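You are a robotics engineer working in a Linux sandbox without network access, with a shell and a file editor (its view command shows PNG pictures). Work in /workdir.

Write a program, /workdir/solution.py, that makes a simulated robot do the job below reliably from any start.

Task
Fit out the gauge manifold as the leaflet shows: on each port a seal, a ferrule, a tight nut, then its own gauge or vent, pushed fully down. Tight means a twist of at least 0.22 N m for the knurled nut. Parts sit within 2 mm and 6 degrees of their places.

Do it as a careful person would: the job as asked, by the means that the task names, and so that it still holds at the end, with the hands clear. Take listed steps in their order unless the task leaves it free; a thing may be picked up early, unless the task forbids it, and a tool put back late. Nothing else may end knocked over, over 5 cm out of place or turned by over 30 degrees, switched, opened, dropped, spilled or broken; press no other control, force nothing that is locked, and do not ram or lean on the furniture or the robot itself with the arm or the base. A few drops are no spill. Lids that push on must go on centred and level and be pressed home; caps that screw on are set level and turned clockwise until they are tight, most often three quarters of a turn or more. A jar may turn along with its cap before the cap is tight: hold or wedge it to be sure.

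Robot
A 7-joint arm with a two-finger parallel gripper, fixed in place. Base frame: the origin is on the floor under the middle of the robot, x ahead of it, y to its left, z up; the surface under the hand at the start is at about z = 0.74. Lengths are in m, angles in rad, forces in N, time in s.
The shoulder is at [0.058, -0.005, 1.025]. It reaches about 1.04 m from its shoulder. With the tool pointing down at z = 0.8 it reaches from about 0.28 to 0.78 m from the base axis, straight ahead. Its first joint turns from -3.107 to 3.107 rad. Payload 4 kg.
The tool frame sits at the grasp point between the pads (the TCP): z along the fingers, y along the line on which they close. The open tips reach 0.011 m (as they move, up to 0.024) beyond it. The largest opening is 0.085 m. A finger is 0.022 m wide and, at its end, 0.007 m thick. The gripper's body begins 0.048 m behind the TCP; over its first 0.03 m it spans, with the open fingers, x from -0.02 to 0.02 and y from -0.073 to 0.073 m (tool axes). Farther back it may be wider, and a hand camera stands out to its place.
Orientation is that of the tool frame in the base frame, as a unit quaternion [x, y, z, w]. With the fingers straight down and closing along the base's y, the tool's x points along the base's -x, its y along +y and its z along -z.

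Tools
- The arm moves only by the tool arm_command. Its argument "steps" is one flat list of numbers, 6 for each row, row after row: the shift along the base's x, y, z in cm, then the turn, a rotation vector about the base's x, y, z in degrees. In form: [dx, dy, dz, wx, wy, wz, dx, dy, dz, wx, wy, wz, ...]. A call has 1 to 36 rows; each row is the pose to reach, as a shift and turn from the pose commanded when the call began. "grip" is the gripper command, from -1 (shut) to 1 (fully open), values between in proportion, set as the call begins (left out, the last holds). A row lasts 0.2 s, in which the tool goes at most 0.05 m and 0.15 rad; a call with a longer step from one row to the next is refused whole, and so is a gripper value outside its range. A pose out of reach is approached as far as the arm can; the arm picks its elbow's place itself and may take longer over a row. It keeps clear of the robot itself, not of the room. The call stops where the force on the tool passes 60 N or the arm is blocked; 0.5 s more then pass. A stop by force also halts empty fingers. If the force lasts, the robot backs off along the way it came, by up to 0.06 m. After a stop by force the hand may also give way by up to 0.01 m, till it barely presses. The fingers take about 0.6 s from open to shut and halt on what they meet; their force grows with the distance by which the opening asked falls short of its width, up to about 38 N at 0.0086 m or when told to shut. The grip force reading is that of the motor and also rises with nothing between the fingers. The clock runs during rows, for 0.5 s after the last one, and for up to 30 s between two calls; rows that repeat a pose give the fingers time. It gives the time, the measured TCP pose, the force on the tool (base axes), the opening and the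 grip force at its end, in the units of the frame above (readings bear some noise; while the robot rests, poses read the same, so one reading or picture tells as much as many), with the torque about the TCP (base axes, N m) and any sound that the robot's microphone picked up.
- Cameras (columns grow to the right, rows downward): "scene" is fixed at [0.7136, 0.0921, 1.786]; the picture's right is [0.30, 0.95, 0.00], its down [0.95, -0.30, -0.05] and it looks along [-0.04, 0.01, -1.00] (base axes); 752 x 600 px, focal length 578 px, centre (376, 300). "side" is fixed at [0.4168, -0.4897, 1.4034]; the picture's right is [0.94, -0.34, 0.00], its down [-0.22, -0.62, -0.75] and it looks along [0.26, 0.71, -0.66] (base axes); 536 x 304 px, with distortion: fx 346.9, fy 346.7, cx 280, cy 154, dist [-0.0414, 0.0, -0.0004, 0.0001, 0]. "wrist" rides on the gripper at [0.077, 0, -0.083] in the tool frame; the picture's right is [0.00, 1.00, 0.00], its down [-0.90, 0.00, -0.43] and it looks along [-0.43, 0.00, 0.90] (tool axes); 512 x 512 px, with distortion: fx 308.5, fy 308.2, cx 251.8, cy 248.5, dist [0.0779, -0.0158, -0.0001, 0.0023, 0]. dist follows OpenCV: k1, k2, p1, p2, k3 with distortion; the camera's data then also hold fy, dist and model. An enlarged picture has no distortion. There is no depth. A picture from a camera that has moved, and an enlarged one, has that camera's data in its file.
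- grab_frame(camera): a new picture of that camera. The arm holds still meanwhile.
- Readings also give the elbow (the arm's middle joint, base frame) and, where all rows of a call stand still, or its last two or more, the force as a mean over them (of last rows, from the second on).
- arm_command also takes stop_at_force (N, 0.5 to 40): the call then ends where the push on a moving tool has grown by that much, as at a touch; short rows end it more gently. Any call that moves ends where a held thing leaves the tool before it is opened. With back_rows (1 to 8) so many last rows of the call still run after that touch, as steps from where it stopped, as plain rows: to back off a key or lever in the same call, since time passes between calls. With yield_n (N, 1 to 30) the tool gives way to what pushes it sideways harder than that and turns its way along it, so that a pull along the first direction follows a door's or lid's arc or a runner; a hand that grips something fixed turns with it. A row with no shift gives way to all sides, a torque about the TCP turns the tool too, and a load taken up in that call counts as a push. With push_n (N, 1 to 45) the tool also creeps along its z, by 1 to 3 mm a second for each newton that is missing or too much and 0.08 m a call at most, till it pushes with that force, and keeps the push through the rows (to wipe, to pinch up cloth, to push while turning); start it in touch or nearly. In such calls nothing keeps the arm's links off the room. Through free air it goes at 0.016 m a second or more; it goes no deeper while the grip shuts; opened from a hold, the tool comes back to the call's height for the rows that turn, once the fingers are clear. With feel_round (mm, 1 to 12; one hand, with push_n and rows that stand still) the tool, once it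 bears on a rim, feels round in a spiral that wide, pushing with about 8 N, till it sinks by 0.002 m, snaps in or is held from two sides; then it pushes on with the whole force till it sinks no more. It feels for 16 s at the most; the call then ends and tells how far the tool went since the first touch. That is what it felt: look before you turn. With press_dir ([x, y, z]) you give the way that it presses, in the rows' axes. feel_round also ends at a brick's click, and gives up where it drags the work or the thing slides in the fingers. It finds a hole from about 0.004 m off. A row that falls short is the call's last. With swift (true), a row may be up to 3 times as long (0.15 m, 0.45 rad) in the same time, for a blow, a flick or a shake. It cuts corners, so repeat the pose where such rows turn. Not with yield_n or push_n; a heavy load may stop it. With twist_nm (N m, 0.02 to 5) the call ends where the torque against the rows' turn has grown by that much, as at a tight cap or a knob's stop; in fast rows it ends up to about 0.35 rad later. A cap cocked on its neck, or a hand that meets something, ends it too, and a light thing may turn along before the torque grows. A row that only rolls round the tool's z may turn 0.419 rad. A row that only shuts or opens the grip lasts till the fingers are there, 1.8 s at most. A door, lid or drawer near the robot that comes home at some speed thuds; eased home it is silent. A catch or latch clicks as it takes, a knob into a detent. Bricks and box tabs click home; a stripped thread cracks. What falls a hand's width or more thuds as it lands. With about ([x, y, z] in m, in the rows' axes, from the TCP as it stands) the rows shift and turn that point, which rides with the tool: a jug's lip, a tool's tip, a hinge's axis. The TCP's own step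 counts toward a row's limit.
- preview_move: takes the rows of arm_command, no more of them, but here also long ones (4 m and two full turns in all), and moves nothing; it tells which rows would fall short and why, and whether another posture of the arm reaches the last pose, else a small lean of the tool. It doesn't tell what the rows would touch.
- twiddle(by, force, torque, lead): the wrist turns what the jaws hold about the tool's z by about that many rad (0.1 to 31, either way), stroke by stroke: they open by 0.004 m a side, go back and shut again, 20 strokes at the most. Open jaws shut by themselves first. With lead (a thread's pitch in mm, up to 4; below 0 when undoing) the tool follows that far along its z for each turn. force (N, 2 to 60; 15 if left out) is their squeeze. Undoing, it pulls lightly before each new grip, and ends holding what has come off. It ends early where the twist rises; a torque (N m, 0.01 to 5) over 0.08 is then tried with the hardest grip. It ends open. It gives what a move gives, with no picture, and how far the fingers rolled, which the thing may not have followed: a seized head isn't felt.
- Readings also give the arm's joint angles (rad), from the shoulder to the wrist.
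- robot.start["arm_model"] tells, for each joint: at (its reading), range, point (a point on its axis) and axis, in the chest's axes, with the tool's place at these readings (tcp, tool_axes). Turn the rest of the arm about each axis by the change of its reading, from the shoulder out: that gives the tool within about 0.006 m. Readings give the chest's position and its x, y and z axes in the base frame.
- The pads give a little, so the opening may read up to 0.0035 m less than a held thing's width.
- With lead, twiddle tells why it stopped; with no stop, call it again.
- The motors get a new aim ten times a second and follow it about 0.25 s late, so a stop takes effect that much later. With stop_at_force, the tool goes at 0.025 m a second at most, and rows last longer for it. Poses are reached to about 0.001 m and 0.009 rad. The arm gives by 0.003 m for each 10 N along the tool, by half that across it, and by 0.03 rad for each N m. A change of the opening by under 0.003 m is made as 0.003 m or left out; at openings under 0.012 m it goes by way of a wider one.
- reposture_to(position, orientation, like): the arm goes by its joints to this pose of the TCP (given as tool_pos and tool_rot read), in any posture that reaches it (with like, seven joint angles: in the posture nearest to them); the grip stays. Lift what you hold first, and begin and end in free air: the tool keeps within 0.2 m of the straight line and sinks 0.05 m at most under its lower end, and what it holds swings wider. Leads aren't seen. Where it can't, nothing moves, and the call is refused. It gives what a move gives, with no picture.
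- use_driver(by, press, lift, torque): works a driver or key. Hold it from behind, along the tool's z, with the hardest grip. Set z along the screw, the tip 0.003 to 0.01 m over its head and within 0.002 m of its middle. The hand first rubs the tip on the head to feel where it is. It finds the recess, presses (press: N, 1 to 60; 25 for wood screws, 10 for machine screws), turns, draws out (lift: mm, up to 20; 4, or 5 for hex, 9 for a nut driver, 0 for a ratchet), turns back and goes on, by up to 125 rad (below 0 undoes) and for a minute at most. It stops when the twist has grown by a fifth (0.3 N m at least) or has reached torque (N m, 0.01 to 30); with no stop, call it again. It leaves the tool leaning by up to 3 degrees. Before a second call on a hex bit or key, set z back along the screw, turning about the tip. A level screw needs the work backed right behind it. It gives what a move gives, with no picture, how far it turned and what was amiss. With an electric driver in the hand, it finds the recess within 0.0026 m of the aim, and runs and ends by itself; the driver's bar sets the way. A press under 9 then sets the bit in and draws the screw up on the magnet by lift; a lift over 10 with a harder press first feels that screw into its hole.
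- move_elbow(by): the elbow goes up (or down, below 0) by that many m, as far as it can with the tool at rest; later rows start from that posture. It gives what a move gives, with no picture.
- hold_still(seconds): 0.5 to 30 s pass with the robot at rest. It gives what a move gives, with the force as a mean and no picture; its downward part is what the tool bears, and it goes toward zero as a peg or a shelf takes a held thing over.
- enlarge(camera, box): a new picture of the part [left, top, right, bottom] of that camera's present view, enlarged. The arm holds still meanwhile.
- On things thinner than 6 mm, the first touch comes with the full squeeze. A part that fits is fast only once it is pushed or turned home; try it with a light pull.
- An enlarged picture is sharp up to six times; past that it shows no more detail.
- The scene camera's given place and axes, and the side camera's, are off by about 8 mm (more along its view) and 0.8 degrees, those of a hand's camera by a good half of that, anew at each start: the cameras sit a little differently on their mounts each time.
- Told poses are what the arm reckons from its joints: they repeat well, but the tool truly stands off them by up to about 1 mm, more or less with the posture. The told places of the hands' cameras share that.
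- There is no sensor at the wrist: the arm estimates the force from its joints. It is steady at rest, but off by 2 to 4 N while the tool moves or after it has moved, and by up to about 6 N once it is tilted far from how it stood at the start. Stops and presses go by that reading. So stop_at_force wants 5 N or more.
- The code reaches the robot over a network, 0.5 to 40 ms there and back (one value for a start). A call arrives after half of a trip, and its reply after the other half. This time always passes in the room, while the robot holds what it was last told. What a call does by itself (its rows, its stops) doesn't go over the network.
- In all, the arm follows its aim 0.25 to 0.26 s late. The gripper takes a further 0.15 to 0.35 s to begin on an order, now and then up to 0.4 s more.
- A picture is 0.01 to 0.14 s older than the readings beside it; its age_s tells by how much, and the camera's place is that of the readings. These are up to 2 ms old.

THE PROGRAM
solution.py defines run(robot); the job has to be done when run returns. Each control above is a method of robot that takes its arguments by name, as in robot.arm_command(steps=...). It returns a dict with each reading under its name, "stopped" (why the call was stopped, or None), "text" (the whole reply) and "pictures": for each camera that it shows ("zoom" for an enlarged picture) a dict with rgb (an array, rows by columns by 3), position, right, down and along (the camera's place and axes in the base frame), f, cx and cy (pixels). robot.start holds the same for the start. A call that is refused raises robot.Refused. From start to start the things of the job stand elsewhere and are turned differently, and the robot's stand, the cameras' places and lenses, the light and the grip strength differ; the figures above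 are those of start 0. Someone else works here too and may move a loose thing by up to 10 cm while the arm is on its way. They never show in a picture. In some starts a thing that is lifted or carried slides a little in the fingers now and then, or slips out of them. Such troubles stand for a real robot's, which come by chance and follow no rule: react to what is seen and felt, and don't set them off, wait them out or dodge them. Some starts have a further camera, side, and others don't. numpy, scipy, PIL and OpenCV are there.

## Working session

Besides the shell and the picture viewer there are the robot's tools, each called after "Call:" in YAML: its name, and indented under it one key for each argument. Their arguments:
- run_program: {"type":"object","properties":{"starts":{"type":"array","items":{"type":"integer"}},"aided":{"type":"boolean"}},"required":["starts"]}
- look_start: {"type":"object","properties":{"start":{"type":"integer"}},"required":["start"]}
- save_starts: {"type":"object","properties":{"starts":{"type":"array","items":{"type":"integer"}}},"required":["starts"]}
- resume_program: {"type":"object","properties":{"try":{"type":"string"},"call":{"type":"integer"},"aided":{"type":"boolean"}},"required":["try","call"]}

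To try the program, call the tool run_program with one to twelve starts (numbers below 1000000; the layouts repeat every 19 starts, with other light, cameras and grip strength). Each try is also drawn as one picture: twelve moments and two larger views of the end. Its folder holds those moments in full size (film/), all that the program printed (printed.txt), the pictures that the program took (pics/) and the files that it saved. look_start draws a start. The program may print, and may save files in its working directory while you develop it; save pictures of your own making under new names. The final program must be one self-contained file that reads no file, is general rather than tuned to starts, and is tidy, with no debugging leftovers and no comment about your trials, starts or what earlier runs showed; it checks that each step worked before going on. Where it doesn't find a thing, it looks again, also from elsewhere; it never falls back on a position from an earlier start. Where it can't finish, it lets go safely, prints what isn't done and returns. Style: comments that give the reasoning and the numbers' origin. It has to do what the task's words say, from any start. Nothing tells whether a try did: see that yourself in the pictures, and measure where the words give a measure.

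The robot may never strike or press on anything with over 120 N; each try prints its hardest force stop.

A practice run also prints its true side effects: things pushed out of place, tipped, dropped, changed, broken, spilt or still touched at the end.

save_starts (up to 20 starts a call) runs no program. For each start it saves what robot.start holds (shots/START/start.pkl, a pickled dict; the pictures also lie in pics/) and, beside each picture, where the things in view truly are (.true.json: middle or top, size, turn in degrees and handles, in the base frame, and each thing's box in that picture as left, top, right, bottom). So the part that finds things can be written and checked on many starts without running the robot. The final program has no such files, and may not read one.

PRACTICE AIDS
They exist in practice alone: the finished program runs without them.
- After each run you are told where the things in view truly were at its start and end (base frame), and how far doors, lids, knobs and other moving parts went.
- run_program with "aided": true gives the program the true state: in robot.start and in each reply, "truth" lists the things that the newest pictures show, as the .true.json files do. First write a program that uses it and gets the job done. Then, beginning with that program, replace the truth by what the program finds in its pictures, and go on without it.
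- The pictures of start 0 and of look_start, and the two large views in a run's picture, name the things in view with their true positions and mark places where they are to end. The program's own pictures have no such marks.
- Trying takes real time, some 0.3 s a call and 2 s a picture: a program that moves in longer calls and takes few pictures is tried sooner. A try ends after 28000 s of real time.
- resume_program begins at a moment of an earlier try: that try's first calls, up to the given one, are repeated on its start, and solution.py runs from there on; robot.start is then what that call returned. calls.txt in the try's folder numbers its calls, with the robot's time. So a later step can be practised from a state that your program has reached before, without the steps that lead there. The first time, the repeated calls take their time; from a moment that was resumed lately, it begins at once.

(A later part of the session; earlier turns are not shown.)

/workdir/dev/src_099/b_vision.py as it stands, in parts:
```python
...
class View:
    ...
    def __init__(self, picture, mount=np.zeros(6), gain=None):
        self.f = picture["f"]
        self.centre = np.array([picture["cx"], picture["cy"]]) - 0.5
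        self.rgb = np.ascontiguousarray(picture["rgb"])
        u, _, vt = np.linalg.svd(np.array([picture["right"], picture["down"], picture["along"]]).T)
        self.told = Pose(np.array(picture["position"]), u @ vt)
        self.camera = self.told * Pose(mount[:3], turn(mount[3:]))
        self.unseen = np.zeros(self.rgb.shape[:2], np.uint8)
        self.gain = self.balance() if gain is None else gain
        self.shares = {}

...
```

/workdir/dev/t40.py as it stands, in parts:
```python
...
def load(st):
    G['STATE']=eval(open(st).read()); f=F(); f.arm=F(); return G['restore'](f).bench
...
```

Call:
run_program:
  starts: [1060,1061,1062,1063,1064,1065,1066,1067,1068,1069,1070,1071]

```text
start 1060: the program ran to its end; ended at 1041 s after 504 calls; force stops 0; side effects: none; picture: runs/099_start1060/film.png
truly, at the start (base frame, m): rubber seal middle [0.727, -0.2, 0.757], turned -99.0 degrees; brass ferrule middle [0.55, -0.07, 0.745], turned -33.0 degrees; thermal gauge middle [0.64, 0.527, 0.794], turned -82.0 degrees; rubber seal middle [0.736, -0.141, 0.757], turned -99.0 degrees; brass ferrule middle [0.563, 0.079, 0.745], turned -140.0 degrees; thermocouple gauge middle [0.576, 0.234, 0.793], turned -18.0 degrees; rubber seal middle [0.668, -0.191, 0.757], turned -99.0 degrees; brass ferrule middle [0.766, 0.221, 0.745], turned 42.0 degrees; cold cathode gauge middle [0.755, 0.302, 0.795], turned -104.0 degrees; rubber seal middle [0.677, -0.132, 0.757], turned -99.0 degrees; brass ferrule middle [0.483, 0.323, 0.745], turned -24.0 degrees; vent fitting middle [0.495, 0.424, 0.786], turned 6.0 degrees; knurled nut middle [0.461, -0.043, 0.749], turned 99.0 degrees; knurled nut middle [0.633, 0.099, 0.749], turned -66.0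 degrees; knurled nut middle [0.553, -0.154, 0.749], turned 163.0 degrees; knurled nut middle [0.566, 0.001, 0.749], turned -30.0 degrees
truly, at the end (base frame, m): brass ferrule middle [0.685, -0.01, 0.817], turned -33.0 degrees; thermal gauge middle [0.685, 0.23, 0.85], turned -99.0 degrees; brass ferrule middle [0.685, 0.07, 0.817], turned -138.0 degrees; thermocouple gauge middle [0.685, 0.15, 0.849], turned -29.0 degrees; brass ferrule middle [0.685, 0.23, 0.817], turned 33.0 degrees; cold cathode gauge middle [0.685, 0.07, 0.851], turned -109.0 degrees; brass ferrule middle [0.685, 0.15, 0.817], turned -22.0 degrees; vent fitting middle [0.685, -0.01, 0.842], turned 6.0 degrees; knurled nut middle [0.685, 0.23, 0.817], turned 130.0 degrees; knurled nut middle [0.685, 0.15, 0.817], turned 138.0 degrees; knurled nut middle [0.685, 0.07, 0.817], turned 138.0 degrees; knurled nut middle [0.685, -0.01, 0.817], turned -62.0 degrees; gauge holder middle [0.695, 0.41, 0.754], turned -90.0 degrees; leaflet middle [0.917, 0.014, 0.873], turned -93.0 degrees

start 1061: the program ran to its end; ended at 1044 s after 506 calls; force stops 0; side effects: none; picture: runs/099_start1061/film.png
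truly, at the start (base frame, m): rubber seal middle [0.665, -0.076, 0.757], turned -58.0 degrees; brass ferrule middle [0.416, 0.224, 0.745], turned 170.0 degrees; thermal gauge middle [0.473, 0.514, 0.794], turned -101.0 degrees; rubber seal middle [0.633, -0.025, 0.757], turned -58.0 degrees; brass ferrule middle [0.684, 0.231, 0.745], turned 63.0 degrees; thermocouple gauge middle [0.544, 0.392, 0.793], turned 31.0 degrees; rubber seal middle [0.614, -0.108, 0.757], turned -58.0 degrees; brass ferrule middle [0.572, 0.231, 0.745], turned 33.0 degrees; cold cathode gauge middle [0.531, 0.313, 0.795], turned 143.0 degrees; rubber seal middle [0.582, -0.057, 0.757], turned -58.0 degrees; brass ferrule middle [0.464, 0.267, 0.745], turned 166.0 degrees; vent fitting middle [0.591, 0.636, 0.786], turned -7.0 degrees; knurled nut middle [0.484, 0.087, 0.749], turned 70.0 degrees; knurled nut middle [0.549, 0.148, 0.749], turned -99.0 degrees; knurled nut middle [0.468, -0.142, 0.749], turned -74.0 degrees; knurled nut middle [0.501, -0.05, 0.749], turned 3.0 degrees
truly, at the end (base frame, m): rubber seal middle [0.635, 0.249, 0.81], turned -59.0 degrees; thermal gauge middle [0.635, 0.33, 0.85], turned -99.0 degrees; rubber seal middle [0.635, 0.09, 0.81], turned -63.0 degrees; brass ferrule middle [0.635, 0.09, 0.817], turned 64.0 degrees; thermocouple gauge middle [0.635, 0.25, 0.849], turned 7.0 degrees; rubber seal middle [0.635, 0.17, 0.81], turned -62.0 degrees; brass ferrule middle [0.635, 0.25, 0.817], turned 55.0 degrees; cold cathode gauge middle [0.635, 0.17, 0.851], turned 143.0 degrees; rubber seal middle [0.635, 0.33, 0.81], turned -61.0 degrees; vent fitting middle [0.635, 0.09, 0.842], turned 1.0 degrees; knurled nut middle [0.635, 0.25, 0.817],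 turned 40.0 degrees; knurled nut middle [0.635, 0.09, 0.817], turned -130.0 degrees; knurled nut middle [0.635, 0.33, 0.817], turned -94.0 degrees; knurled nut middle [0.635, 0.17, 0.817], turned -18.0 degrees; seal board middle [0.623, -0.067, 0.747], turned -58.0 degrees; leaflet middle [0.888, 0.134, 0.873], turned -81.0 degrees
Port 1, nut: stopped in row 8: the held thing left the tool; the commanded pose is now the measured one

start 1062: the program ran to its end; ended at 1033 s after 511 calls; force stops 0; side effects: none; picture: runs/099_start1062/film.png
truly, at the start (base frame, m): rubber seal middle [0.617, -0.231, 0.757], turned -76.0 degrees; brass ferrule middle [0.533, 0.052, 0.745], turned -138.0 degrees; thermal gauge middle [0.483, 0.49, 0.794], turned 121.0 degrees; rubber seal middle [0.603, -0.173, 0.757], turned -76.0 degrees; brass ferrule middle [0.678, 0.031, 0.745], turned -115.0 degrees; thermocouple gauge middle [0.667, 0.264, 0.793], turned 170.0 degrees; rubber seal middle [0.559, -0.245, 0.757], turned -76.0 degrees; brass ferrule middle [0.651, 0.107, 0.745], turned -83.0 degrees; cold cathode gauge middle [0.386, 0.378, 0.795], turned 75.0 degrees; rubber seal middle [0.545, -0.187, 0.757], turned -76.0 degrees; brass ferrule middle [0.444, -0.05, 0.745], turned -47.0 degrees; vent fitting middle [0.442, 0.145, 0.786], turned -105.0 degrees; knurled nut middle [0.407, -0.122, 0.749], turned -1.0 degrees; knurled nut middle [0.675, 0.201, 0.749], turned 51.0 degrees; knurled nut middle [0.76, -0.244, 0.749], turned 58.0 degrees; knurled nut middle [0.502, -0.322, 0.749], turned 78.0 degrees
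truly, at the end (base frame, m): brass ferrule middle [0.585, -0.06, 0.817], turned -137.0 degrees; thermal gauge middle [0.585, 0.18, 0.85], turned 121.0 degrees; brass ferrule middle [0.585, 0.02, 0.817], turned -87.0 degrees; thermocouple gauge middle [0.585, 0.1, 0.849], turned 160.0 degrees; brass ferrule middle [0.585, 0.18, 0.817], turned -84.0 degrees; cold cathode gauge middle [0.585, 0.02, 0.851], turned 64.0 degrees; brass ferrule middle [0.585, 0.1, 0.817], turned -46.0 degrees; vent fitting middle [0.585, -0.06, 0.842], turned -105.0 degrees; knurled nut middle [0.585, 0.18, 0.817], turned -26.0 degrees; knurled nut middle [0.585, -0.06, 0.817], turned -35.0 degrees; knurled nut middle [0.585, 0.1, 0.817], turned 42.0 degrees; knurled nut middle [0.585, 0.02, 0.817], turned 68.0 degrees; leaflet middle [0.835, 0.15, 0.873], turned -94.0 degrees; gauge holder middle [0.595, 0.36, 0.754], turned -90.0 degrees
Port 4, ferrule: the ferrule does not lie as it seemed to

start 1063: the program ran to its end; ended at 1101 s after 528 calls; force stops 0; side effects: none; picture: runs/099_start1063/film.png
truly, at the start (base frame, m): rubber seal middle [0.701, -0.187, 0.757], turned -102.0 degrees; brass ferrule middle [0.516, 0.282, 0.745], turned 55.0 degrees; thermal gauge middle [0.877, 0.398, 0.794], turned 172.0 degrees; rubber seal middle [0.713, -0.129, 0.757], turned -102.0 degrees; brass ferrule middle [0.473, 0.198, 0.745], turned 87.0 degrees; thermocouple gauge middle [0.717, 0.548, 0.793], turned -31.0 degrees; rubber seal middle [0.642, -0.175, 0.757], turned -102.0 degrees; brass ferrule middle [0.484, 0.392, 0.745], turned 139.0 degrees; cold cathode gauge middle [0.564, 0.197, 0.795], turned -106.0 degrees; rubber seal middle [0.655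, -0.117, 0.757], turned -102.0 degrees; brass ferrule middle [0.805, 0.418, 0.745], turned 121.0 degrees; vent fitting middle [0.722, 0.137, 0.786], turned -58.0 degrees; knurled nut middle [0.579, 0.106, 0.749], turned 151.0 degrees; knurled nut middle [0.791, -0.284, 0.749], turned 143.0 degrees; knurled nut middle [0.567, -0.133, 0.749], turned 129.0 degrees; knurled nut middle [0.507, 0.058, 0.749], turned 46.0 degrees
truly, at the end (base frame, m): brass ferrule middle [0.685, -0.01, 0.817], turned 55.0 degrees; thermal gauge middle [0.685, 0.23, 0.85], turned 132.0 degrees; brass ferrule middle [0.685, 0.07, 0.817], turned 76.0 degrees; thermocouple gauge middle [0.685, 0.15, 0.849], turned -101.0 degrees; brass ferrule middle [0.685, 0.15, 0.817], turned 97.0 degrees; cold cathode gauge middle [0.685, 0.07, 0.851], turned -117.0 degrees; brass ferrule middle [0.685, 0.23, 0.817], turned 102.0 degrees; vent fitting middle [0.685, -0.01, 0.842], turned -73.0 degrees; knurled nut middle [0.685, 0.07, 0.817], turned 126.0 degrees; knurled nut middle [0.685, 0.23, 0.817], turned 138.0 degrees; knurled nut middle [0.685, -0.01, 0.817], turned 113.0 degrees; knurled nut middle [0.685, 0.15, 0.817], turned 45.0 degrees; gauge holder middle [0.695, 0.41, 0.754], turned -90.0 degrees; leaflet middle [0.963, 0.116, 0.873], turned -105.0 degrees
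Port 1, vent fitting: stopped in row 10: the held thing left the tool; the commanded pose is now the measured one

start 1064: the program ran to its end; ended at 1120 s after 562 calls; force stops 0; side effects: none; picture: runs/099_start1064/film.png
truly, at the start (base frame, m): rubber seal middle [0.741, -0.128, 0.757], turned -98.0 degrees; brass ferrule middle [0.728, 0.135, 0.745], turned 113.0 degrees; thermal gauge middle [0.585, 0.206, 0.794], turned 79.0 degrees; rubber seal middle [0.749, -0.069, 0.757], turned -98.0 degrees; brass ferrule middle [0.511, 0.061, 0.745], turned -15.0 degrees; thermocouple gauge middle [0.634, 0.291, 0.793], turned 178.0 degrees; rubber seal middle [0.682, -0.12, 0.757], turned -98.0 degrees; brass ferrule middle [0.571, 0.437, 0.745], turned 134.0 degrees; cold cathode gauge middle [0.795, 0.562, 0.795], turned -150.0 degrees; rubber seal middle [0.69, -0.061, 0.757], turned -98.0 degrees; brass ferrule middle [0.554, 0.274, 0.745], turned 85.0 degrees; vent fitting middle [0.812, 0.394, 0.786], turned 4.0 degrees; knurled nut middle [0.581, 0.083, 0.749], turned 25.0 degrees; knurled nut middle [0.777, 0.028, 0.749], turned -146.0 degrees; knurled nut middle [0.786, 0.149, 0.749], turned -101.0 degrees; knurled nut middle [0.575, -0.137, 0.749], turned -13.0 degrees
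truly, at the end (base frame, m): rubber seal middle [0.685, 0.12, 0.81], turned -85.0 degrees; brass ferrule middle [0.685, 0.279, 0.817], turned 113.0 degrees; thermal gauge middle [0.685, 0.28, 0.85], turned 119.0 degrees; rubber seal middle [0.685, 0.28, 0.81], turned -82.0 degrees; brass ferrule middle [0.685, 0.04, 0.817], turned -13.0 degrees; thermocouple gauge middle [0.685, 0.2, 0.849], turned 179.0 degrees; rubber seal middle [0.685, 0.2, 0.81], turned -92.0 degrees; brass ferrule middle [0.685, 0.12, 0.817], turned 134.0 degrees; cold cathode gauge middle [0.685, 0.12, 0.851], turned -121.0 degrees; rubber seal middle [0.685, 0.04, 0.81], turned -57.0 degrees; brass ferrule middle [0.685, 0.2, 0.817], turned 114.0 degrees; vent fitting middle [0.685, 0.04, 0.842], turned 14.0 degrees; knurled nut middle [0.685, 0.04, 0.817], turned -15.0 degrees; knurled nut middle [0.685, 0.12, 0.817], turned -171.0 degrees; knurled nut middle [0.685, 0.28, 0.817], turned -81.0 degrees; knurled nut middle [0.685, 0.2, 0.817], turned -33.0 degrees
Port 1, ferrule: stopped in row 6: the held thing left the tool; the commanded pose is now the measured one

start 1065: the program ran to its end; ended at 1187 s after 591 calls; force stops 0; side effects: none; picture: runs/099_start1065/film.png
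truly, at the start (base frame, m): rubber seal middle [0.644, -0.123, 0.757], turned -124.0 degrees; brass ferrule middle [0.633, 0.076, 0.745], turned -145.0 degrees; thermal gauge middle [0.671, 0.284, 0.794], turned 43.0 degrees; rubber seal middle [0.678, -0.073, 0.757], turned -124.0 degrees; brass ferrule middle [0.687, 0.142, 0.745], turned -100.0 degrees; thermocouple gauge middle [0.766, 0.567, 0.793], turned 91.0 degrees; rubber seal middle [0.595, -0.089, 0.757], turned -124.0 degrees; brass ferrule middle [0.452, 0.607, 0.745], turned 88.0 degrees; cold cathode gauge middle [0.625, 0.462, 0.795], turned -105.0 degrees; rubber seal middle [0.629, -0.039, 0.757], turned -124.0 degrees; brass ferrule middle [0.418, 0.119, 0.745], turned -125.0 degrees; vent fitting middle [0.402, 0.415, 0.786], turned 146.0 degrees; knurled nut middle [0.474, 0.449, 0.749], turned -63.0 degrees; knurled nut middle [0.496, 0.269, 0.749], turned -69.0 degrees; knurled nut middle [0.459, -0.074, 0.749], turned -170.0 degrees; knurled nut middle [0.423, 0.013, 0.749], turned 77.0 degrees
truly, at the end (base frame, m): rubber seal middle [0.585, 0.14, 0.81], turned -89.0 degrees; brass ferrule middle [0.585, 0.139, 0.817], turned -174.0 degrees; thermal gauge middle [0.585, 0.38, 0.85], turned 39.0 degrees; rubber seal middle [0.585, 0.22, 0.81], turned -80.0 degrees; brass ferrule middle [0.585, 0.22, 0.817], turned -102.0 degrees; thermocouple gauge middle [0.585, 0.3, 0.849], turned 35.0 degrees; rubber seal middle [0.585, 0.3, 0.81], turned -82.0 degrees; brass ferrule middle [0.585, 0.3, 0.817], turned 72.0 degrees; cold cathode gauge middle [0.585, 0.22, 0.851], turned -107.0 degrees; rubber seal middle [0.585, 0.38, 0.81], turned -69.0 degrees; brass ferrule middle [0.586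, 0.38, 0.817], turned -121.0 degrees; vent fitting middle [0.585, 0.14, 0.842], turned 122.0 degrees; knurled nut middle [0.585, 0.22, 0.817], turned -133.0 degrees; knurled nut middle [0.585, 0.14, 0.817], turned -105.0 degrees; knurled nut middle [0.585, 0.38, 0.817], turned 174.0 degrees; knurled nut middle [0.585, 0.3, 0.817], turned 60.0 degrees
Port 1, ferrule: stopped in row 9: the held thing left the tool; the commanded pose is now the measured one
Port 1, ferrule: not in its place
Port 3, ferrule: stopped in row 7: the held thing left the tool; the commanded pose is now the measured one
Port 1, vent fitting: stopped in row 7: the held thing left the tool; the commanded pose is now the measured one

start 1066: the program ran to its end; ended at 1090 s after 512 calls; force stops 0; side effects: none; picture: runs/099_start1066/film.png
truly, at the start (base frame, m): rubber seal middle [0.702, -0.128, 0.757], turned -98.0 degrees; brass ferrule middle [0.422, 0.264, 0.745], turned 147.0 degrees; thermal gauge middle [0.691, 0.646, 0.794], turned 3.0 degrees; rubber seal middle [0.711, -0.069, 0.757], turned -98.0 degrees; brass ferrule middle [0.572, -0.065, 0.745], turned 161.0 degrees; thermocouple gauge middle [0.518, 0.265, 0.793], turned 33.0 degrees; rubber seal middle [0.643, -0.12, 0.757], turned -98.0 degrees; brass ferrule middle [0.468, 0.203, 0.745], turned 25.0 degrees; cold cathode gauge middle [0.809, 0.632, 0.795], turned 105.0 degrees; rubber seal middle [0.651, -0.06, 0.757], turned -98.0 degrees; brass ferrule middle [0.553, 0.412, 0.745], turned 172.0 degrees; vent fitting middle [0.542, 0.216, 0.754], turned 111.0 degrees; knurled nut middle [0.58, 0.026, 0.749], turned 101.0 degrees; knurled nut middle [0.726, 0.014, 0.749], turned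 23.0 degrees; knurled nut middle [0.495, 0.12, 0.749], turned 173.0 degrees; knurled nut middle [0.542, -0.195, 0.749], turned 93.0 degrees
truly, at the end (base frame, m): rubber seal middle [0.635, 0.09, 0.81], turned -90.0 degrees; brass ferrule middle [0.635, 0.33, 0.817], turned 147.0 degrees; thermal gauge middle [0.636, 0.33, 0.85], turned -38.0 degrees; rubber seal middle [0.635, 0.249, 0.81], turned -80.0 degrees; brass ferrule middle [0.635, 0.09, 0.817], turned 163.0 degrees; thermocouple gauge middle [0.635, 0.25, 0.849], turned 50.0 degrees; rubber seal middle [0.635, 0.17, 0.81], turned -92.0 degrees; brass ferrule middle [0.635, 0.17, 0.817], turned 25.0 degrees; cold cathode gauge middle [0.635, 0.17, 0.851], turned 159.0 degrees; rubber seal middle [0.635, 0.33, 0.81], turned -73.0 degrees; brass ferrule middle [0.635, 0.25, 0.817], turned 164.0 degrees; vent fitting middle [0.635, 0.09, 0.842], turned 71.0 degrees; knurled nut middle [0.635, 0.09, 0.817], turned 87.0 degrees; knurled nut middle [0.635, 0.17, 0.817], turned 18.0 degrees; knurled nut middle [0.635, 0.25, 0.817], turned 147.0 degrees; knurled nut middle [0.635, 0.33, 0.817], turned 81.0 degrees
Port 3, ferrule: stopped in row 9: the held thing left the tool; the commanded pose is now the measured one

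start 1067: the program ran to its end; ended at 1124 s after 531 calls; force stops 0; side effects: none; picture: runs/099_start1067/film.png
truly, at the start (base frame, m): rubber seal middle [0.357, -0.568, 0.757], turned -114.0 degrees; brass ferrule middle [0.44, -0.596, 0.745], turned -49.0 degrees; thermal gauge middle [0.844, -0.1, 0.794], turned 40.0 degrees; rubber seal middle [0.381, -0.514, 0.757], turned -114.0 degrees; brass ferrule middle [0.663, -0.26, 0.745], turned -14.0 degrees; thermocouple gauge middle [0.506, -0.257, 0.793], turned -128.0 degrees; rubber seal middle [0.302, -0.544, 0.757], turned -114.0 degrees; brass ferrule middle [0.503, -0.17, 0.745], turned 84.0 degrees; cold cathode gauge middle [0.614, -0.118, 0.795], turned -138.0 degrees; rubber seal middle [0.326, -0.489, 0.757], turned -114.0 degrees; brass ferrule middle [0.677, 0.014, 0.745], turned 135.0 degrees; vent fitting middle [0.6, -0.395, 0.786], turned -26.0 degrees; knurled nut middle [0.475, -0.321, 0.749], turned 120.0 degrees; knurled nut middle [0.403, -0.253, 0.749], turned -31.0 degrees; knurled nut middle [0.344, -0.369, 0.749], turned 110.0 degrees; knurled nut middle [0.256, -0.398, 0.749], turned -4.0 degrees
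truly, at the end (base frame, m): brass ferrule middle [0.555, -0.343, 0.817], turned -43.0 degrees; thermal gauge middle [0.612, -0.286, 0.85], turned 16.0 degrees; brass ferrule middle [0.612, -0.286, 0.817], turned -54.0 degrees; thermocouple gauge middle [0.555, -0.343, 0.849], turned -138.0 degrees; brass ferrule middle [0.443, -0.456, 0.817], turned 90.0 degrees; cold cathode gauge middle [0.499, -0.399, 0.851], turned -148.0 degrees; brass ferrule middle [0.499, -0.4, 0.817], turned 135.0 degrees; vent fitting middle [0.442, -0.456, 0.842], turned -26.0 degrees; knurled nut middle [0.499, -0.399, 0.817], turned 160.0 degrees; knurled nut middle [0.612, -0.286, 0.817], turned -52.0 degrees; knurled nut middle [0.442, -0.456, 0.817], turned 91.0 degrees; knurled nut middle [0.555, -0.343, 0.817], turned -129.0 degrees; gauge holder middle [0.746, -0.166, 0.754], turned -135.0 degrees; leaflet middle [0.671, -0.588, 0.873], turned -141.0 degrees
Port 3, nut: stopped in row 9: the held thing left the tool; the commanded pose is now the measured one
Port 3, nut: the nut does not lie as it seemed to

start 1068: the program ran to its end; ended at 1003 s after 496 calls; force stops 0; side effects: none; picture: runs/099_start1068/film.png
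truly, at the start (base frame, m): rubber seal middle [0.579, -0.179, 0.757], turned -79.0 degrees; brass ferrule middle [0.411, 0.183, 0.745], turned 1.0 degrees; thermal gauge middle [0.39, 0.252, 0.794], turned -89.0 degrees; rubber seal middle [0.568, -0.12, 0.757], turned -79.0 degrees; brass ferrule middle [0.688, 0.05, 0.745], turned -10.0 degrees; thermocouple gauge middle [0.471, 0.528, 0.793], turned 74.0 degrees; rubber seal middle [0.52, -0.19, 0.757], turned -79.0 degrees; brass ferrule middle [0.354, 0.002, 0.745], turned -81.0 degrees; cold cathode gauge middle [0.56, 0.429, 0.795], turned 167.0 degrees; rubber seal middle [0.509, -0.131, 0.757], turned -79.0 degrees; brass ferrule middle [0.436, 0.056, 0.745], turned -11.0 degrees; vent fitting middle [0.491, 0.051, 0.786], turned -114.0 degrees; knurled nut middle [0.424, -0.111, 0.749], turned -78.0 degrees; knurled nut middle [0.682, -0.07, 0.749], turned -85.0 degrees; knurled nut middle [0.489, 0.174, 0.749], turned 139.0 degrees; knurled nut middle [0.479, -0.036, 0.749], turned -76.0 degrees
truly, at the end (base frame, m): thermal gauge middle [0.585, 0.23, 0.85], turned -109.0 degrees; brass ferrule middle [0.585, -0.01, 0.817], turned -3.0 degrees; thermocouple gauge middle [0.585, 0.15, 0.849], turned 83.0 degrees; brass ferrule middle [0.585, 0.15, 0.817], turned -78.0 degrees; cold cathode gauge middle [0.585, 0.07, 0.851], turned 166.0 degrees; brass ferrule middle [0.585, 0.23, 0.817], turned -15.0 degrees; vent fitting middle [0.585, -0.01, 0.842], turned -114.0 degrees; knurled nut middle [0.585, 0.23, 0.817], turned -115.0 degrees; knurled nut middle [0.585, 0.07, 0.817], turned -112.0 degrees; knurled nut middle [0.585, -0.01, 0.817], turned 170.0 degrees; knurled nut middle [0.585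, 0.15, 0.817], turned -136.0 degrees; leaflet middle [0.844, 0.127, 0.873], turned -89.0 degrees; gauge holder middle [0.535, 0.346, 0.754], turned -89.0 degrees; seal board middle [0.544, -0.155, 0.747], turned -79.0 degrees

start 1069: the program ran to its end; ended at 1198 s after 565 calls; force stops 0; side effects: none; picture: runs/099_start1069/film.png
truly, at the start (base frame, m): rubber seal middle [0.684, -0.02, 0.757], turned -67.0 degrees; brass ferrule middle [0.518, 0.404, 0.745], turned -134.0 degrees; thermal gauge middle [0.499, 0.314, 0.794], turned -74.0 degrees; rubber seal middle [0.661, 0.035, 0.757], turned -67.0 degrees; brass ferrule middle [0.674, 0.223, 0.745], turned -33.0 degrees; thermocouple gauge middle [0.73, 0.253, 0.793], turned -19.0 degrees; rubber seal middle [0.629, -0.044, 0.757], turned -67.0 degrees; brass ferrule middle [0.61, 0.686, 0.745], turned 123.0 degrees; cold cathode gauge middle [0.484, 0.513, 0.795], turned -116.0 degrees; rubber seal middle [0.605, 0.011, 0.757], turned -67.0 degrees; brass ferrule middle [0.755, 0.587, 0.745], turned -171.0 degrees; vent fitting middle [0.421, 0.324, 0.786], turned 111.0 degrees; knurled nut middle [0.686, 0.116, 0.749], turned -146.0 degrees; knurled nut middle [0.517, -0.073, 0.749], turned 29.0 degrees; knurled nut middle [0.477, 0.194, 0.749], turned -145.0 degrees; knurled nut middle [0.692, -0.133, 0.749], turned 149.0 degrees
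truly, at the end (base frame, m): brass ferrule middle [0.635, 0.14, 0.817], turned -147.0 degrees; thermal gauge middle [0.635, 0.38, 0.85], turned -74.0 degrees; thermocouple gauge middle [0.635, 0.3, 0.849], turned -29.0 degrees; brass ferrule middle [0.635, 0.22, 0.817], turned 144.0 degrees; cold cathode gauge middle [0.635, 0.22, 0.851], turned -146.0 degrees; brass ferrule middle [0.635, 0.38, 0.817], turned 154.0 degrees; vent fitting middle [0.635, 0.14, 0.842], turned 99.0 degrees; knurled nut middle [0.635, 0.38, 0.817], turned -134.0 degrees; knurled nut middle [0.635, 0.22, 0.817], turned 24.0 degrees; knurled nut middle [0.635, 0.14, 0.817], turned -163.0 degrees; knurled nut middle [0.635, 0.3, 0.817], turned 154.0 degrees; leaflet middle [0.877, 0.264, 0.873], turned -90.0 degrees; gauge holder middle [0.645, 0.56, 0.754], turned -90.0 degrees; seal board middle [0.645, -0.003, 0.747], turned -67.0 degrees
Port 2, seal: not in its place
Port 1, ferrule: stopped in row 6: the held thing left the tool; the commanded pose is now the measured one
Port 3, nut: the nut does not lie as it seemed to
Port 1, vent fitting: stopped in row 10: the held thing left the tool; the commanded pose is now the measured one

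start 1070: the program ran to its end; ended at 1040 s after 499 calls; force stops 0; side effects: none; picture: runs/099_start1070/film.png
truly, at the start (base frame, m): rubber seal middle [0.689, -0.144, 0.757], turned -88.0 degrees; brass ferrule middle [0.441, 0.326, 0.745], turned -93.0 degrees; thermal gauge middle [0.497, 0.139, 0.794], turned -160.0 degrees; rubber seal middle [0.687, -0.084, 0.757], turned -88.0 degrees; brass ferrule middle [0.529, 0.355, 0.745], turned 4.0 degrees; thermocouple gauge middle [0.457, 0.38, 0.793], turned 127.0 degrees; rubber seal middle [0.629, -0.146, 0.757], turned -88.0 degrees; brass ferrule middle [0.583, 0.217, 0.745], turned 151.0 degrees; cold cathode gauge middle [0.832, 0.526, 0.795], turned 167.0 degrees; rubber seal middle [0.627, -0.086, 0.757], turned -88.0 degrees; brass ferrule middle [0.724, 0.374, 0.745], turned 67.0 degrees; vent fitting middle [0.479, 0.223, 0.786], turned -152.0 degrees; knurled nut middle [0.725, 0.162, 0.749], turned -108.0 degrees; knurled nut middle [0.526, -0.117, 0.749], turned 66.0 degrees; knurled nut middle [0.581, 0.033, 0.749], turned -144.0 degrees; knurled nut middle [0.673, -0.013, 0.749], turned 13.0 degrees
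truly, at the end (base frame, m): brass ferrule middle [0.635, 0.33, 0.817], turned -94.0 degrees; thermal gauge middle [0.635, 0.33, 0.85], turned -160.0 degrees; rubber seal middle [0.635, 0.25, 0.81], turned -81.0 degrees; brass ferrule middle [0.635, 0.17, 0.817], turned 4.0 degrees; thermocouple gauge middle [0.635, 0.25, 0.849], turned 106.0 degrees; rubber seal middle [0.635, 0.169, 0.81], turned -90.0 degrees; brass ferrule middle [0.635, 0.089, 0.817], turned 153.0 degrees; cold cathode gauge middle [0.635, 0.17, 0.851], turned 147.0 degrees; rubber seal middle [0.635, 0.329, 0.81], turned -68.0 degrees; brass ferrule middle [0.635, 0.25, 0.817], turned 66.0 degrees; vent fitting middle [0.635, 0.09, 0.842], turned -152.0 degrees; knurled nut middle [0.635, 0.09, 0.817], turned -143.0 degrees; knurled nut middle [0.635, 0.25, 0.817], turned 25.0 degrees; knurled nut middle [0.635, 0.17, 0.817], turned -176.0 degrees; knurled nut middle [0.635, 0.33, 0.817], turned 54.0 degrees; leaflet middle [0.877, 0.189, 0.873], turned -86.0 degrees

start 1071: the program ran to its end; ended at 1099 s after 526 calls; force stops 0; side effects: none; picture: runs/099_start1071/film.png
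truly, at the start (base frame, m): rubber seal middle [0.65, -0.107, 0.757], turned -114.0 degrees; brass ferrule middle [0.715, 0.207, 0.745], turned 180.0 degrees; thermal gauge middle [0.686, 0.384, 0.794], turned 75.0 degrees; rubber seal middle [0.675, -0.052, 0.757], turned -114.0 degrees; brass ferrule middle [0.518, 0.18, 0.745], turned 27.0 degrees; thermocouple gauge middle [0.787, 0.623, 0.793], turned -18.0 degrees; rubber seal middle [0.595, -0.082, 0.757], turned -114.0 degrees; brass ferrule middle [0.512, 0.375, 0.745], turned 62.0 degrees; cold cathode gauge middle [0.533, 0.541, 0.795], turned -112.0 degrees; rubber seal middle [0.62, -0.028, 0.757], turned -114.0 degrees; brass ferrule middle [0.449, 0.408, 0.745], turned 38.0 degrees; vent fitting middle [0.603, 0.693, 0.786], turned -112.0 degrees; knurled nut middle [0.463, 0.29, 0.749], turned 151.0 degrees; knurled nut middle [0.506, -0.116, 0.749], turned 151.0 degrees; knurled nut middle [0.56, 0.24, 0.749], turned 19.0 degrees; knurled nut middle [0.474, 0.094, 0.749], turned -164.0 degrees
truly, at the end (base frame, m): brass ferrule middle [0.635, 0.22, 0.817], turned -180.0 degrees; thermal gauge middle [0.635, 0.38, 0.85], turned 75.0 degrees; brass ferrule middle [0.635, 0.14, 0.817], turned 27.0 degrees; thermocouple gauge middle [0.635, 0.3, 0.849], turned -51.0 degrees; brass ferrule middle [0.635, 0.3, 0.817], turned 62.0 degrees; cold cathode gauge middle [0.635, 0.22, 0.851], turned -119.0 degrees; brass ferrule middle [0.636, 0.38, 0.817], turned -2.0 degrees; vent fitting middle [0.635, 0.14, 0.842], turned -83.0 degrees; knurled nut middle [0.635, 0.14, 0.817], turned 109.0 degrees; knurled nut middle [0.635, 0.38, 0.817], turned 157.0 degrees; knurled nut middle [0.635, 0.22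, 0.817], turned -21.0 degrees; knurled nut middle [0.635, 0.3, 0.817], turned -170.0 degrees; leaflet middle [0.887, 0.175, 0.873], turned -101.0 degrees; gauge holder middle [0.614, 0.526, 0.754], turned -80.0 degrees
Port 4, ferrule: stopped in row 3: the held thing left the tool; the commanded pose is now the measured one
Port 3, nut: the nut does not lie as it seemed to
```

```bash
cd /workdir; cmp solution.py dev/solution_099.py && echo "solution.py is the tried file"; ls runs/099_start1069 runs/099_start1069/film | head -50; ls runs/099_start1069/pics | wc -l; ls runs/099_start1069/pics | tail -6; for s in $(seq 1060 1071); do echo "$s slips=$(grep -c -E 'left the tool|slipped' runs/099_start$s/printed.txt) notdone=$(grep -c -E 'Not done|Stopped' runs/099_start$s/printed.txt)"; done; cat dev/pm2.py; cat dev/pm3.py
```

```text
solution.py is the tried file
runs/099_start1069:
calls.txt
film
film.png
pics
printed.txt
solution.py

runs/099_start1069/film:
00_0s.png
01_44s.png
02_88s.png
03_130s.png
04_204s.png
05_284s.png
06_392s.png
07_547s.png
08_761s.png
09_893s.png
10_1054s.png
11_1198s.png
266
609_zoom.json
609_zoom.png
610_zoom.json
610_zoom.png
617_zoom.json
617_zoom.png
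1060 slips=0 notdone=0
1061 slips=1 notdone=0
1062 slips=0 notdone=0
1063 slips=1 notdone=0
1064 slips=1 notdone=0
1065 slips=3 notdone=0
1066 slips=1 notdone=0
1067 slips=1 notdone=0
1068 slips=0 notdone=0
1069 slips=2 notdone=0
1070 slips=0 notdone=0
1071 slips=1 notdone=0
import sys,cv2,numpy as np,glob
ims=[]
for a in sys.argv[1:]:
    run,ns=a.split(':')
    for n in ns.split(','):
        n=int(n); fs=sorted(glob.glob(f'/workdir/runs/{run}/p*_zoom.jpg')); have={int(f.split('/')[-1][1:].split('_')[0]):f for f in fs}
        if not have:
            calls=[int(l.split()[0]) for l in open(f'/workdir/runs/{run}/calls.txt') if 'enlarge' in l]
            have=dict(zip(calls,sorted(glob.glob(f'/workdir/runs/{run}/pics/*_zoom.png'),key=lambda f:int(f.split('/')[-1].split('_')[0]))))
        m=max(k for k in have if k<=n)
        im=cv2.resize(cv2.imread(have[m]),(400,400)); cv2.putText(im,'%s:%d'%(run.split('start')[1],m),(8,26),0,0.8,(0,0,255),2); ims.append(im)
while len(ims)%4: ims.append(np.zeros_like(ims[0]))
cv2.imwrite('/workdir/v/a.png',np.vstack([np.hstack(ims[i:i+4]) for i in range(0,len(ims),4)]))
"""pm3.py RUN a b [size] : all zoom pictures of calls a..b"""
import sys,cv2,numpy as np,glob
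run,a,b=sys.argv[1],int(sys.argv[2]),int(sys.argv[3]); S=int(sys.argv[4]) if len(sys.argv)>4 else 230
calls=[int(l.split()[0]) for l in open(f'/workdir/runs/{run}/calls.txt') if 'enlarge' in l]
have=dict(zip(calls,sorted(glob.glob(f'/workdir/runs/{run}/pics/*_zoom.png'),key=lambda f:int(f.split('/')[-1].split('_')[0]))))
ims=[]
for m,f in have.items():
    if a<=m<=b and not (m-1 in have and m-2 in have):
        im=cv2.resize(cv2.imread(f),(S,S),interpolation=cv2.INTER_AREA); cv2.putText(im,'%d'%m,(5,20),0,0.7,(0,0,255),2); ims.append(im)
W=1610//S
while len(ims)%W: ims.append(np.zeros_like(ims[0]))
cv2.imwrite('/workdir/v/a.png',np.vstack([np.hstack(ims[i:i+W]) for i in range(0,len(ims),W)]))
```

View /workdir/runs/099_start1069/film.png

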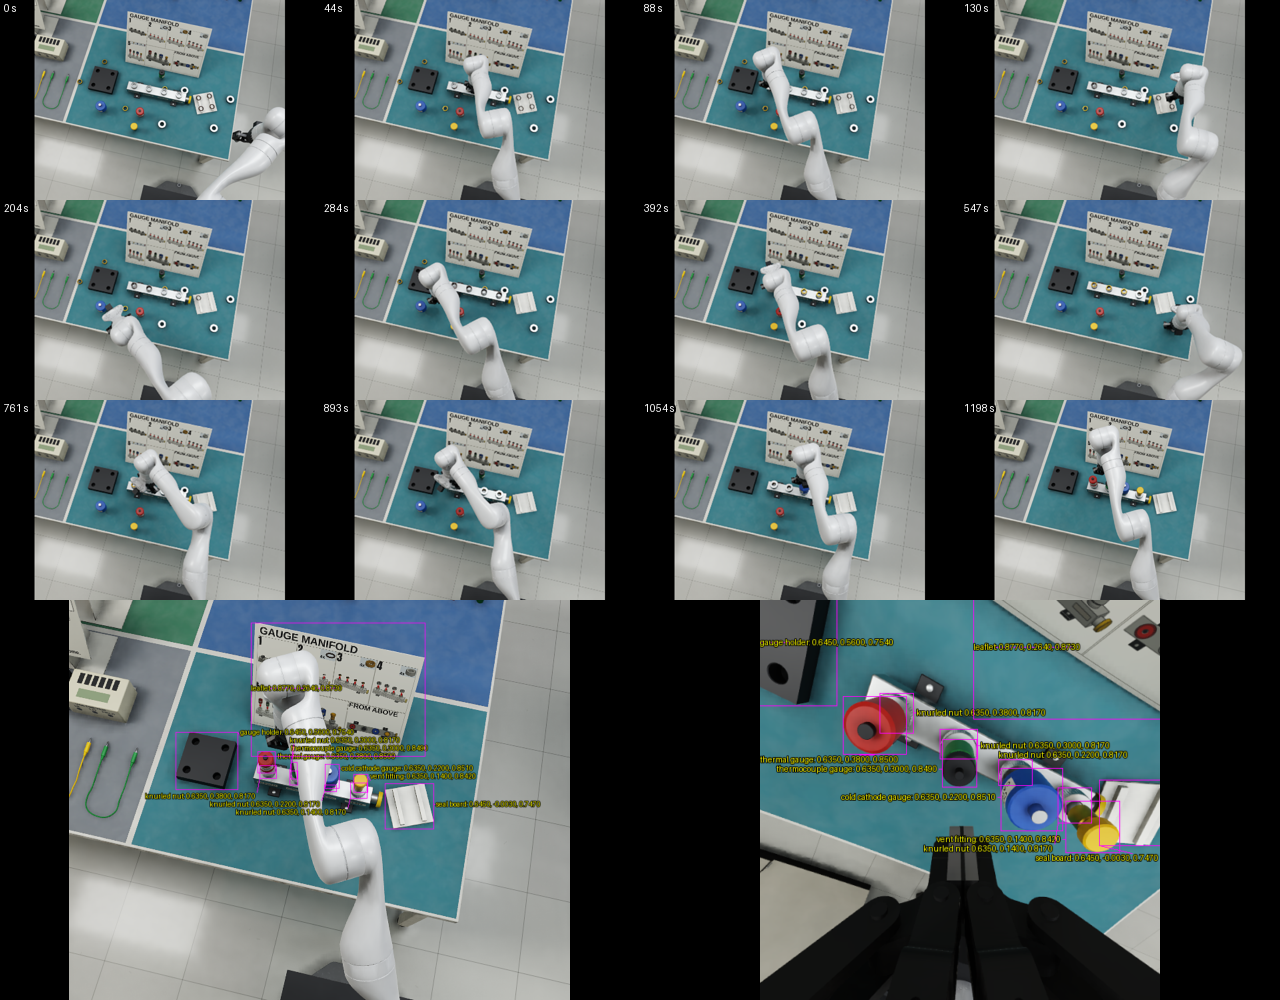

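```bash
cd /workdir; cat runs/099_start1069/pics/609_zoom.json; echo; cat > dev/t53.py <<'EOF'
"""Montage of the straight-down close-ups of the ports, in the order taken, up to the first nut."""
import json,glob,cv2,numpy as np,sys
first={1060:(.685,-.01),1061:(.635,.09),1062:(.585,-.06),1063:(.685,-.01),1064:(.685,.04),1065:(.585,.14),1066:(.635,.09),1067:None,1068:(.585,-.01),1069:(.635,.14),1070:(.635,.09),1071:(.635,.14)}
rows=[];S=128
for s,p in first.items():
    ports=np.array([[p[0],p[1]+.08*i] for i in range(4)]) if p else np.array([[.442,-.456],[.499,-.399],[.555,-.343],[.612,-.286]])
    seq=[]
    for f in sorted(glob.glob(f'/workdir/runs/099_start{s}/pics/*_zoom.json'),key=lambda f:int(f.split('/')[-1].split('_')[0])):
        j=json.load(open(f)); j=j.get('camera',j) if isinstance(j.get('camera'),dict) else j
        pos=np.array(j['position']); R=np.array([j['right'],j['down'],j['along']]); im=cv2.imread(f[:-4]+'png'); h,w=im.shape[:2]
        for i,q in enumerate(ports):
            c=R@(np.append(q,.815)-pos); uv=np.array([j['cx'],j['cy']])+j['f']*c[:2]/c[2]
            half=w/2/j['f']*c[2]
            if c[2]>0 and np.abs(uv-[w/2,h/2]).max()<0.15*w and abs(half-.04)<.003 and abs(c[2]-.19)<.03 and R[2,2]<-.97:
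                r=int(j['f']*.026/c[2]); u,v=uv.astype(int)
                t=cv2.resize(im[max(v-r,0):v+r,max(u-r,0):u+r],(S,S),interpolation=cv2.INTER_AREA)
                cv2.putText(t,f'{s} p{i+1}',(2,12),0,.42,(0,0,255),1); seq.append(t)
    print(s,len(seq)); seq=seq[:11]; seq+=[np.zeros((S,S,3),np.uint8)]*(11-len(seq)); rows.append(np.hstack(seq))
cv2.imwrite('/workdir/v/ports_099.png',np.vstack(rows))
EOF
python3 dev/t53.py
```

```text
{"position": [0.6445, 0.3137, 1.0417], "right": [0.7661, -0.6427, 0.0023], "down": [-0.6198, -0.7378, 0.2674], "along": [-0.1702, -0.2063, -0.9636], "f": 457.2, "cx": 256.5, "cy": 182.8, "age_s": 0.028}
1060 8
1061 8
1062 8
1063 8
1064 8
1065 9
1066 8
1067 8
1068 8
1069 9
1070 8
1071 8
```

View /workdir/v/ports_099.png

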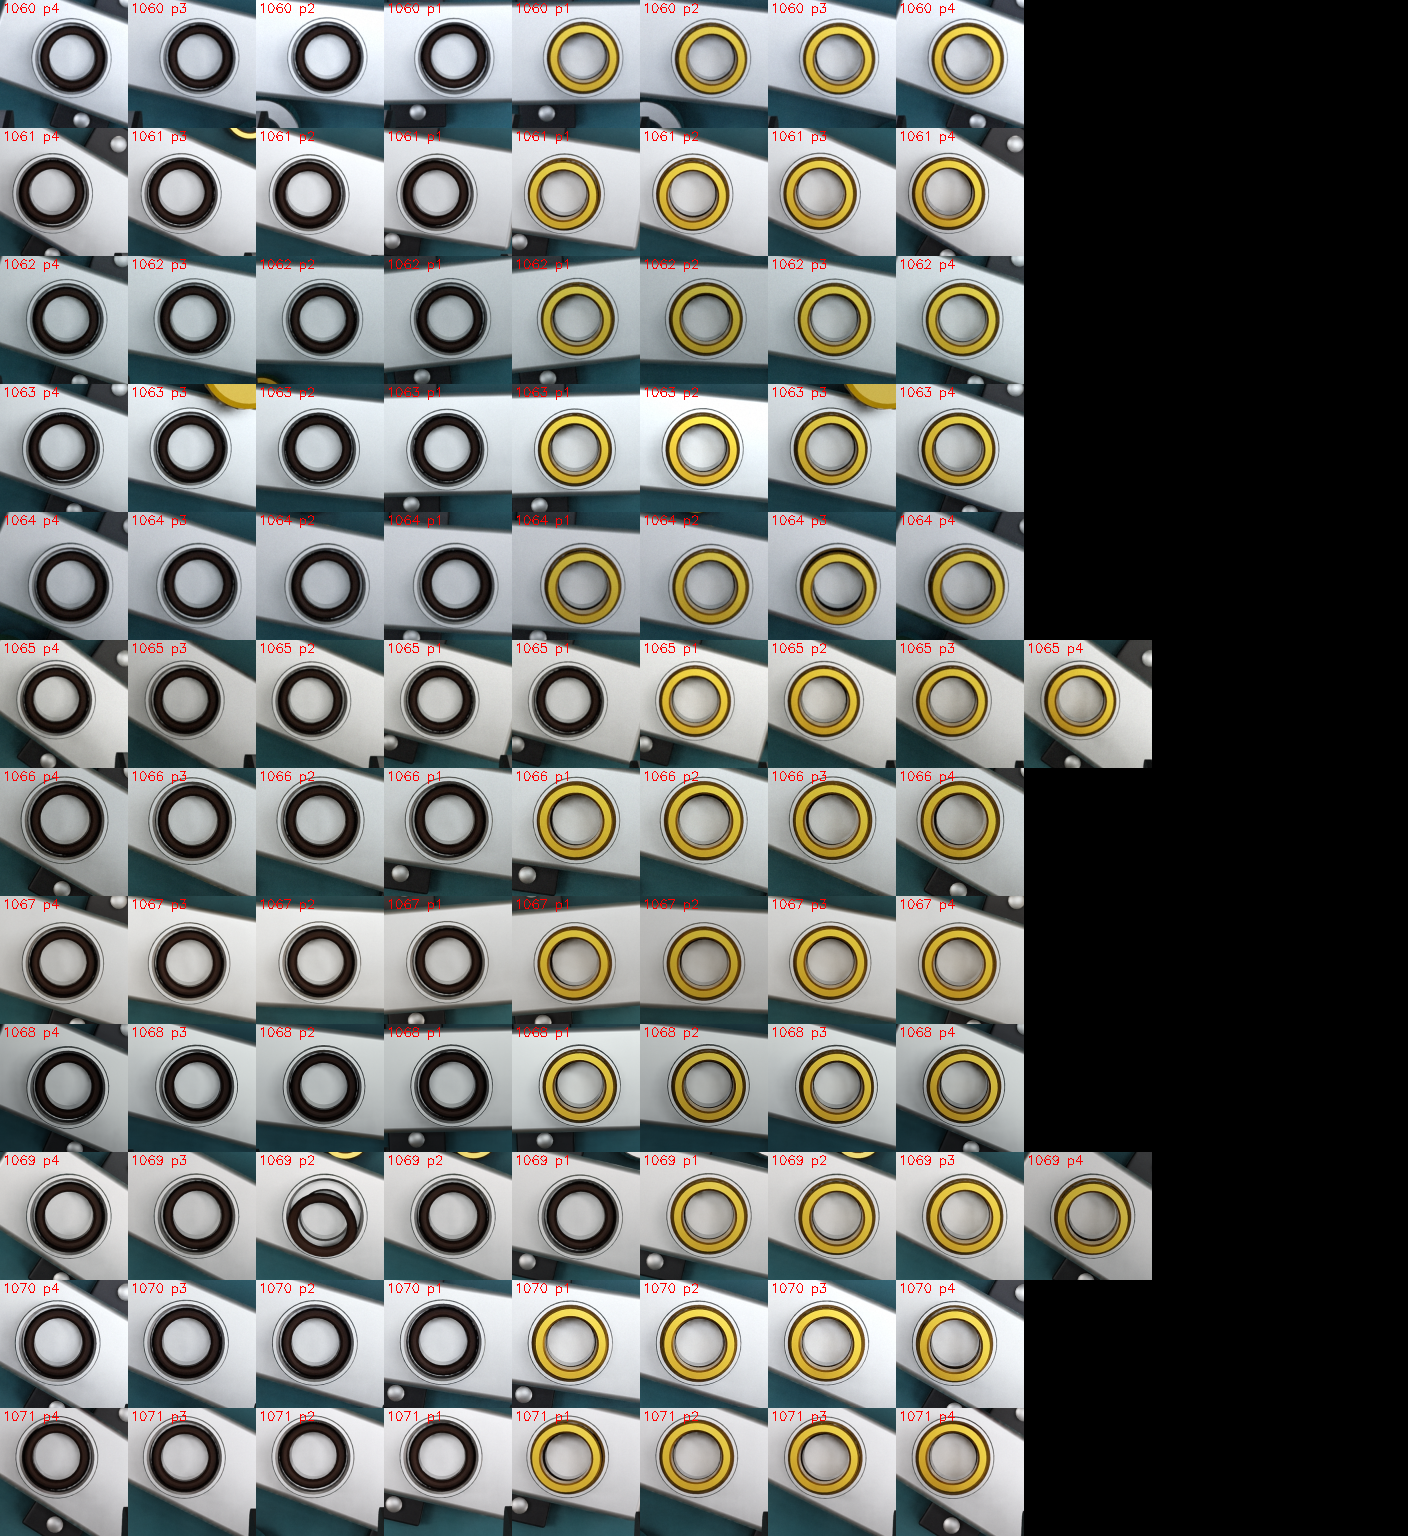

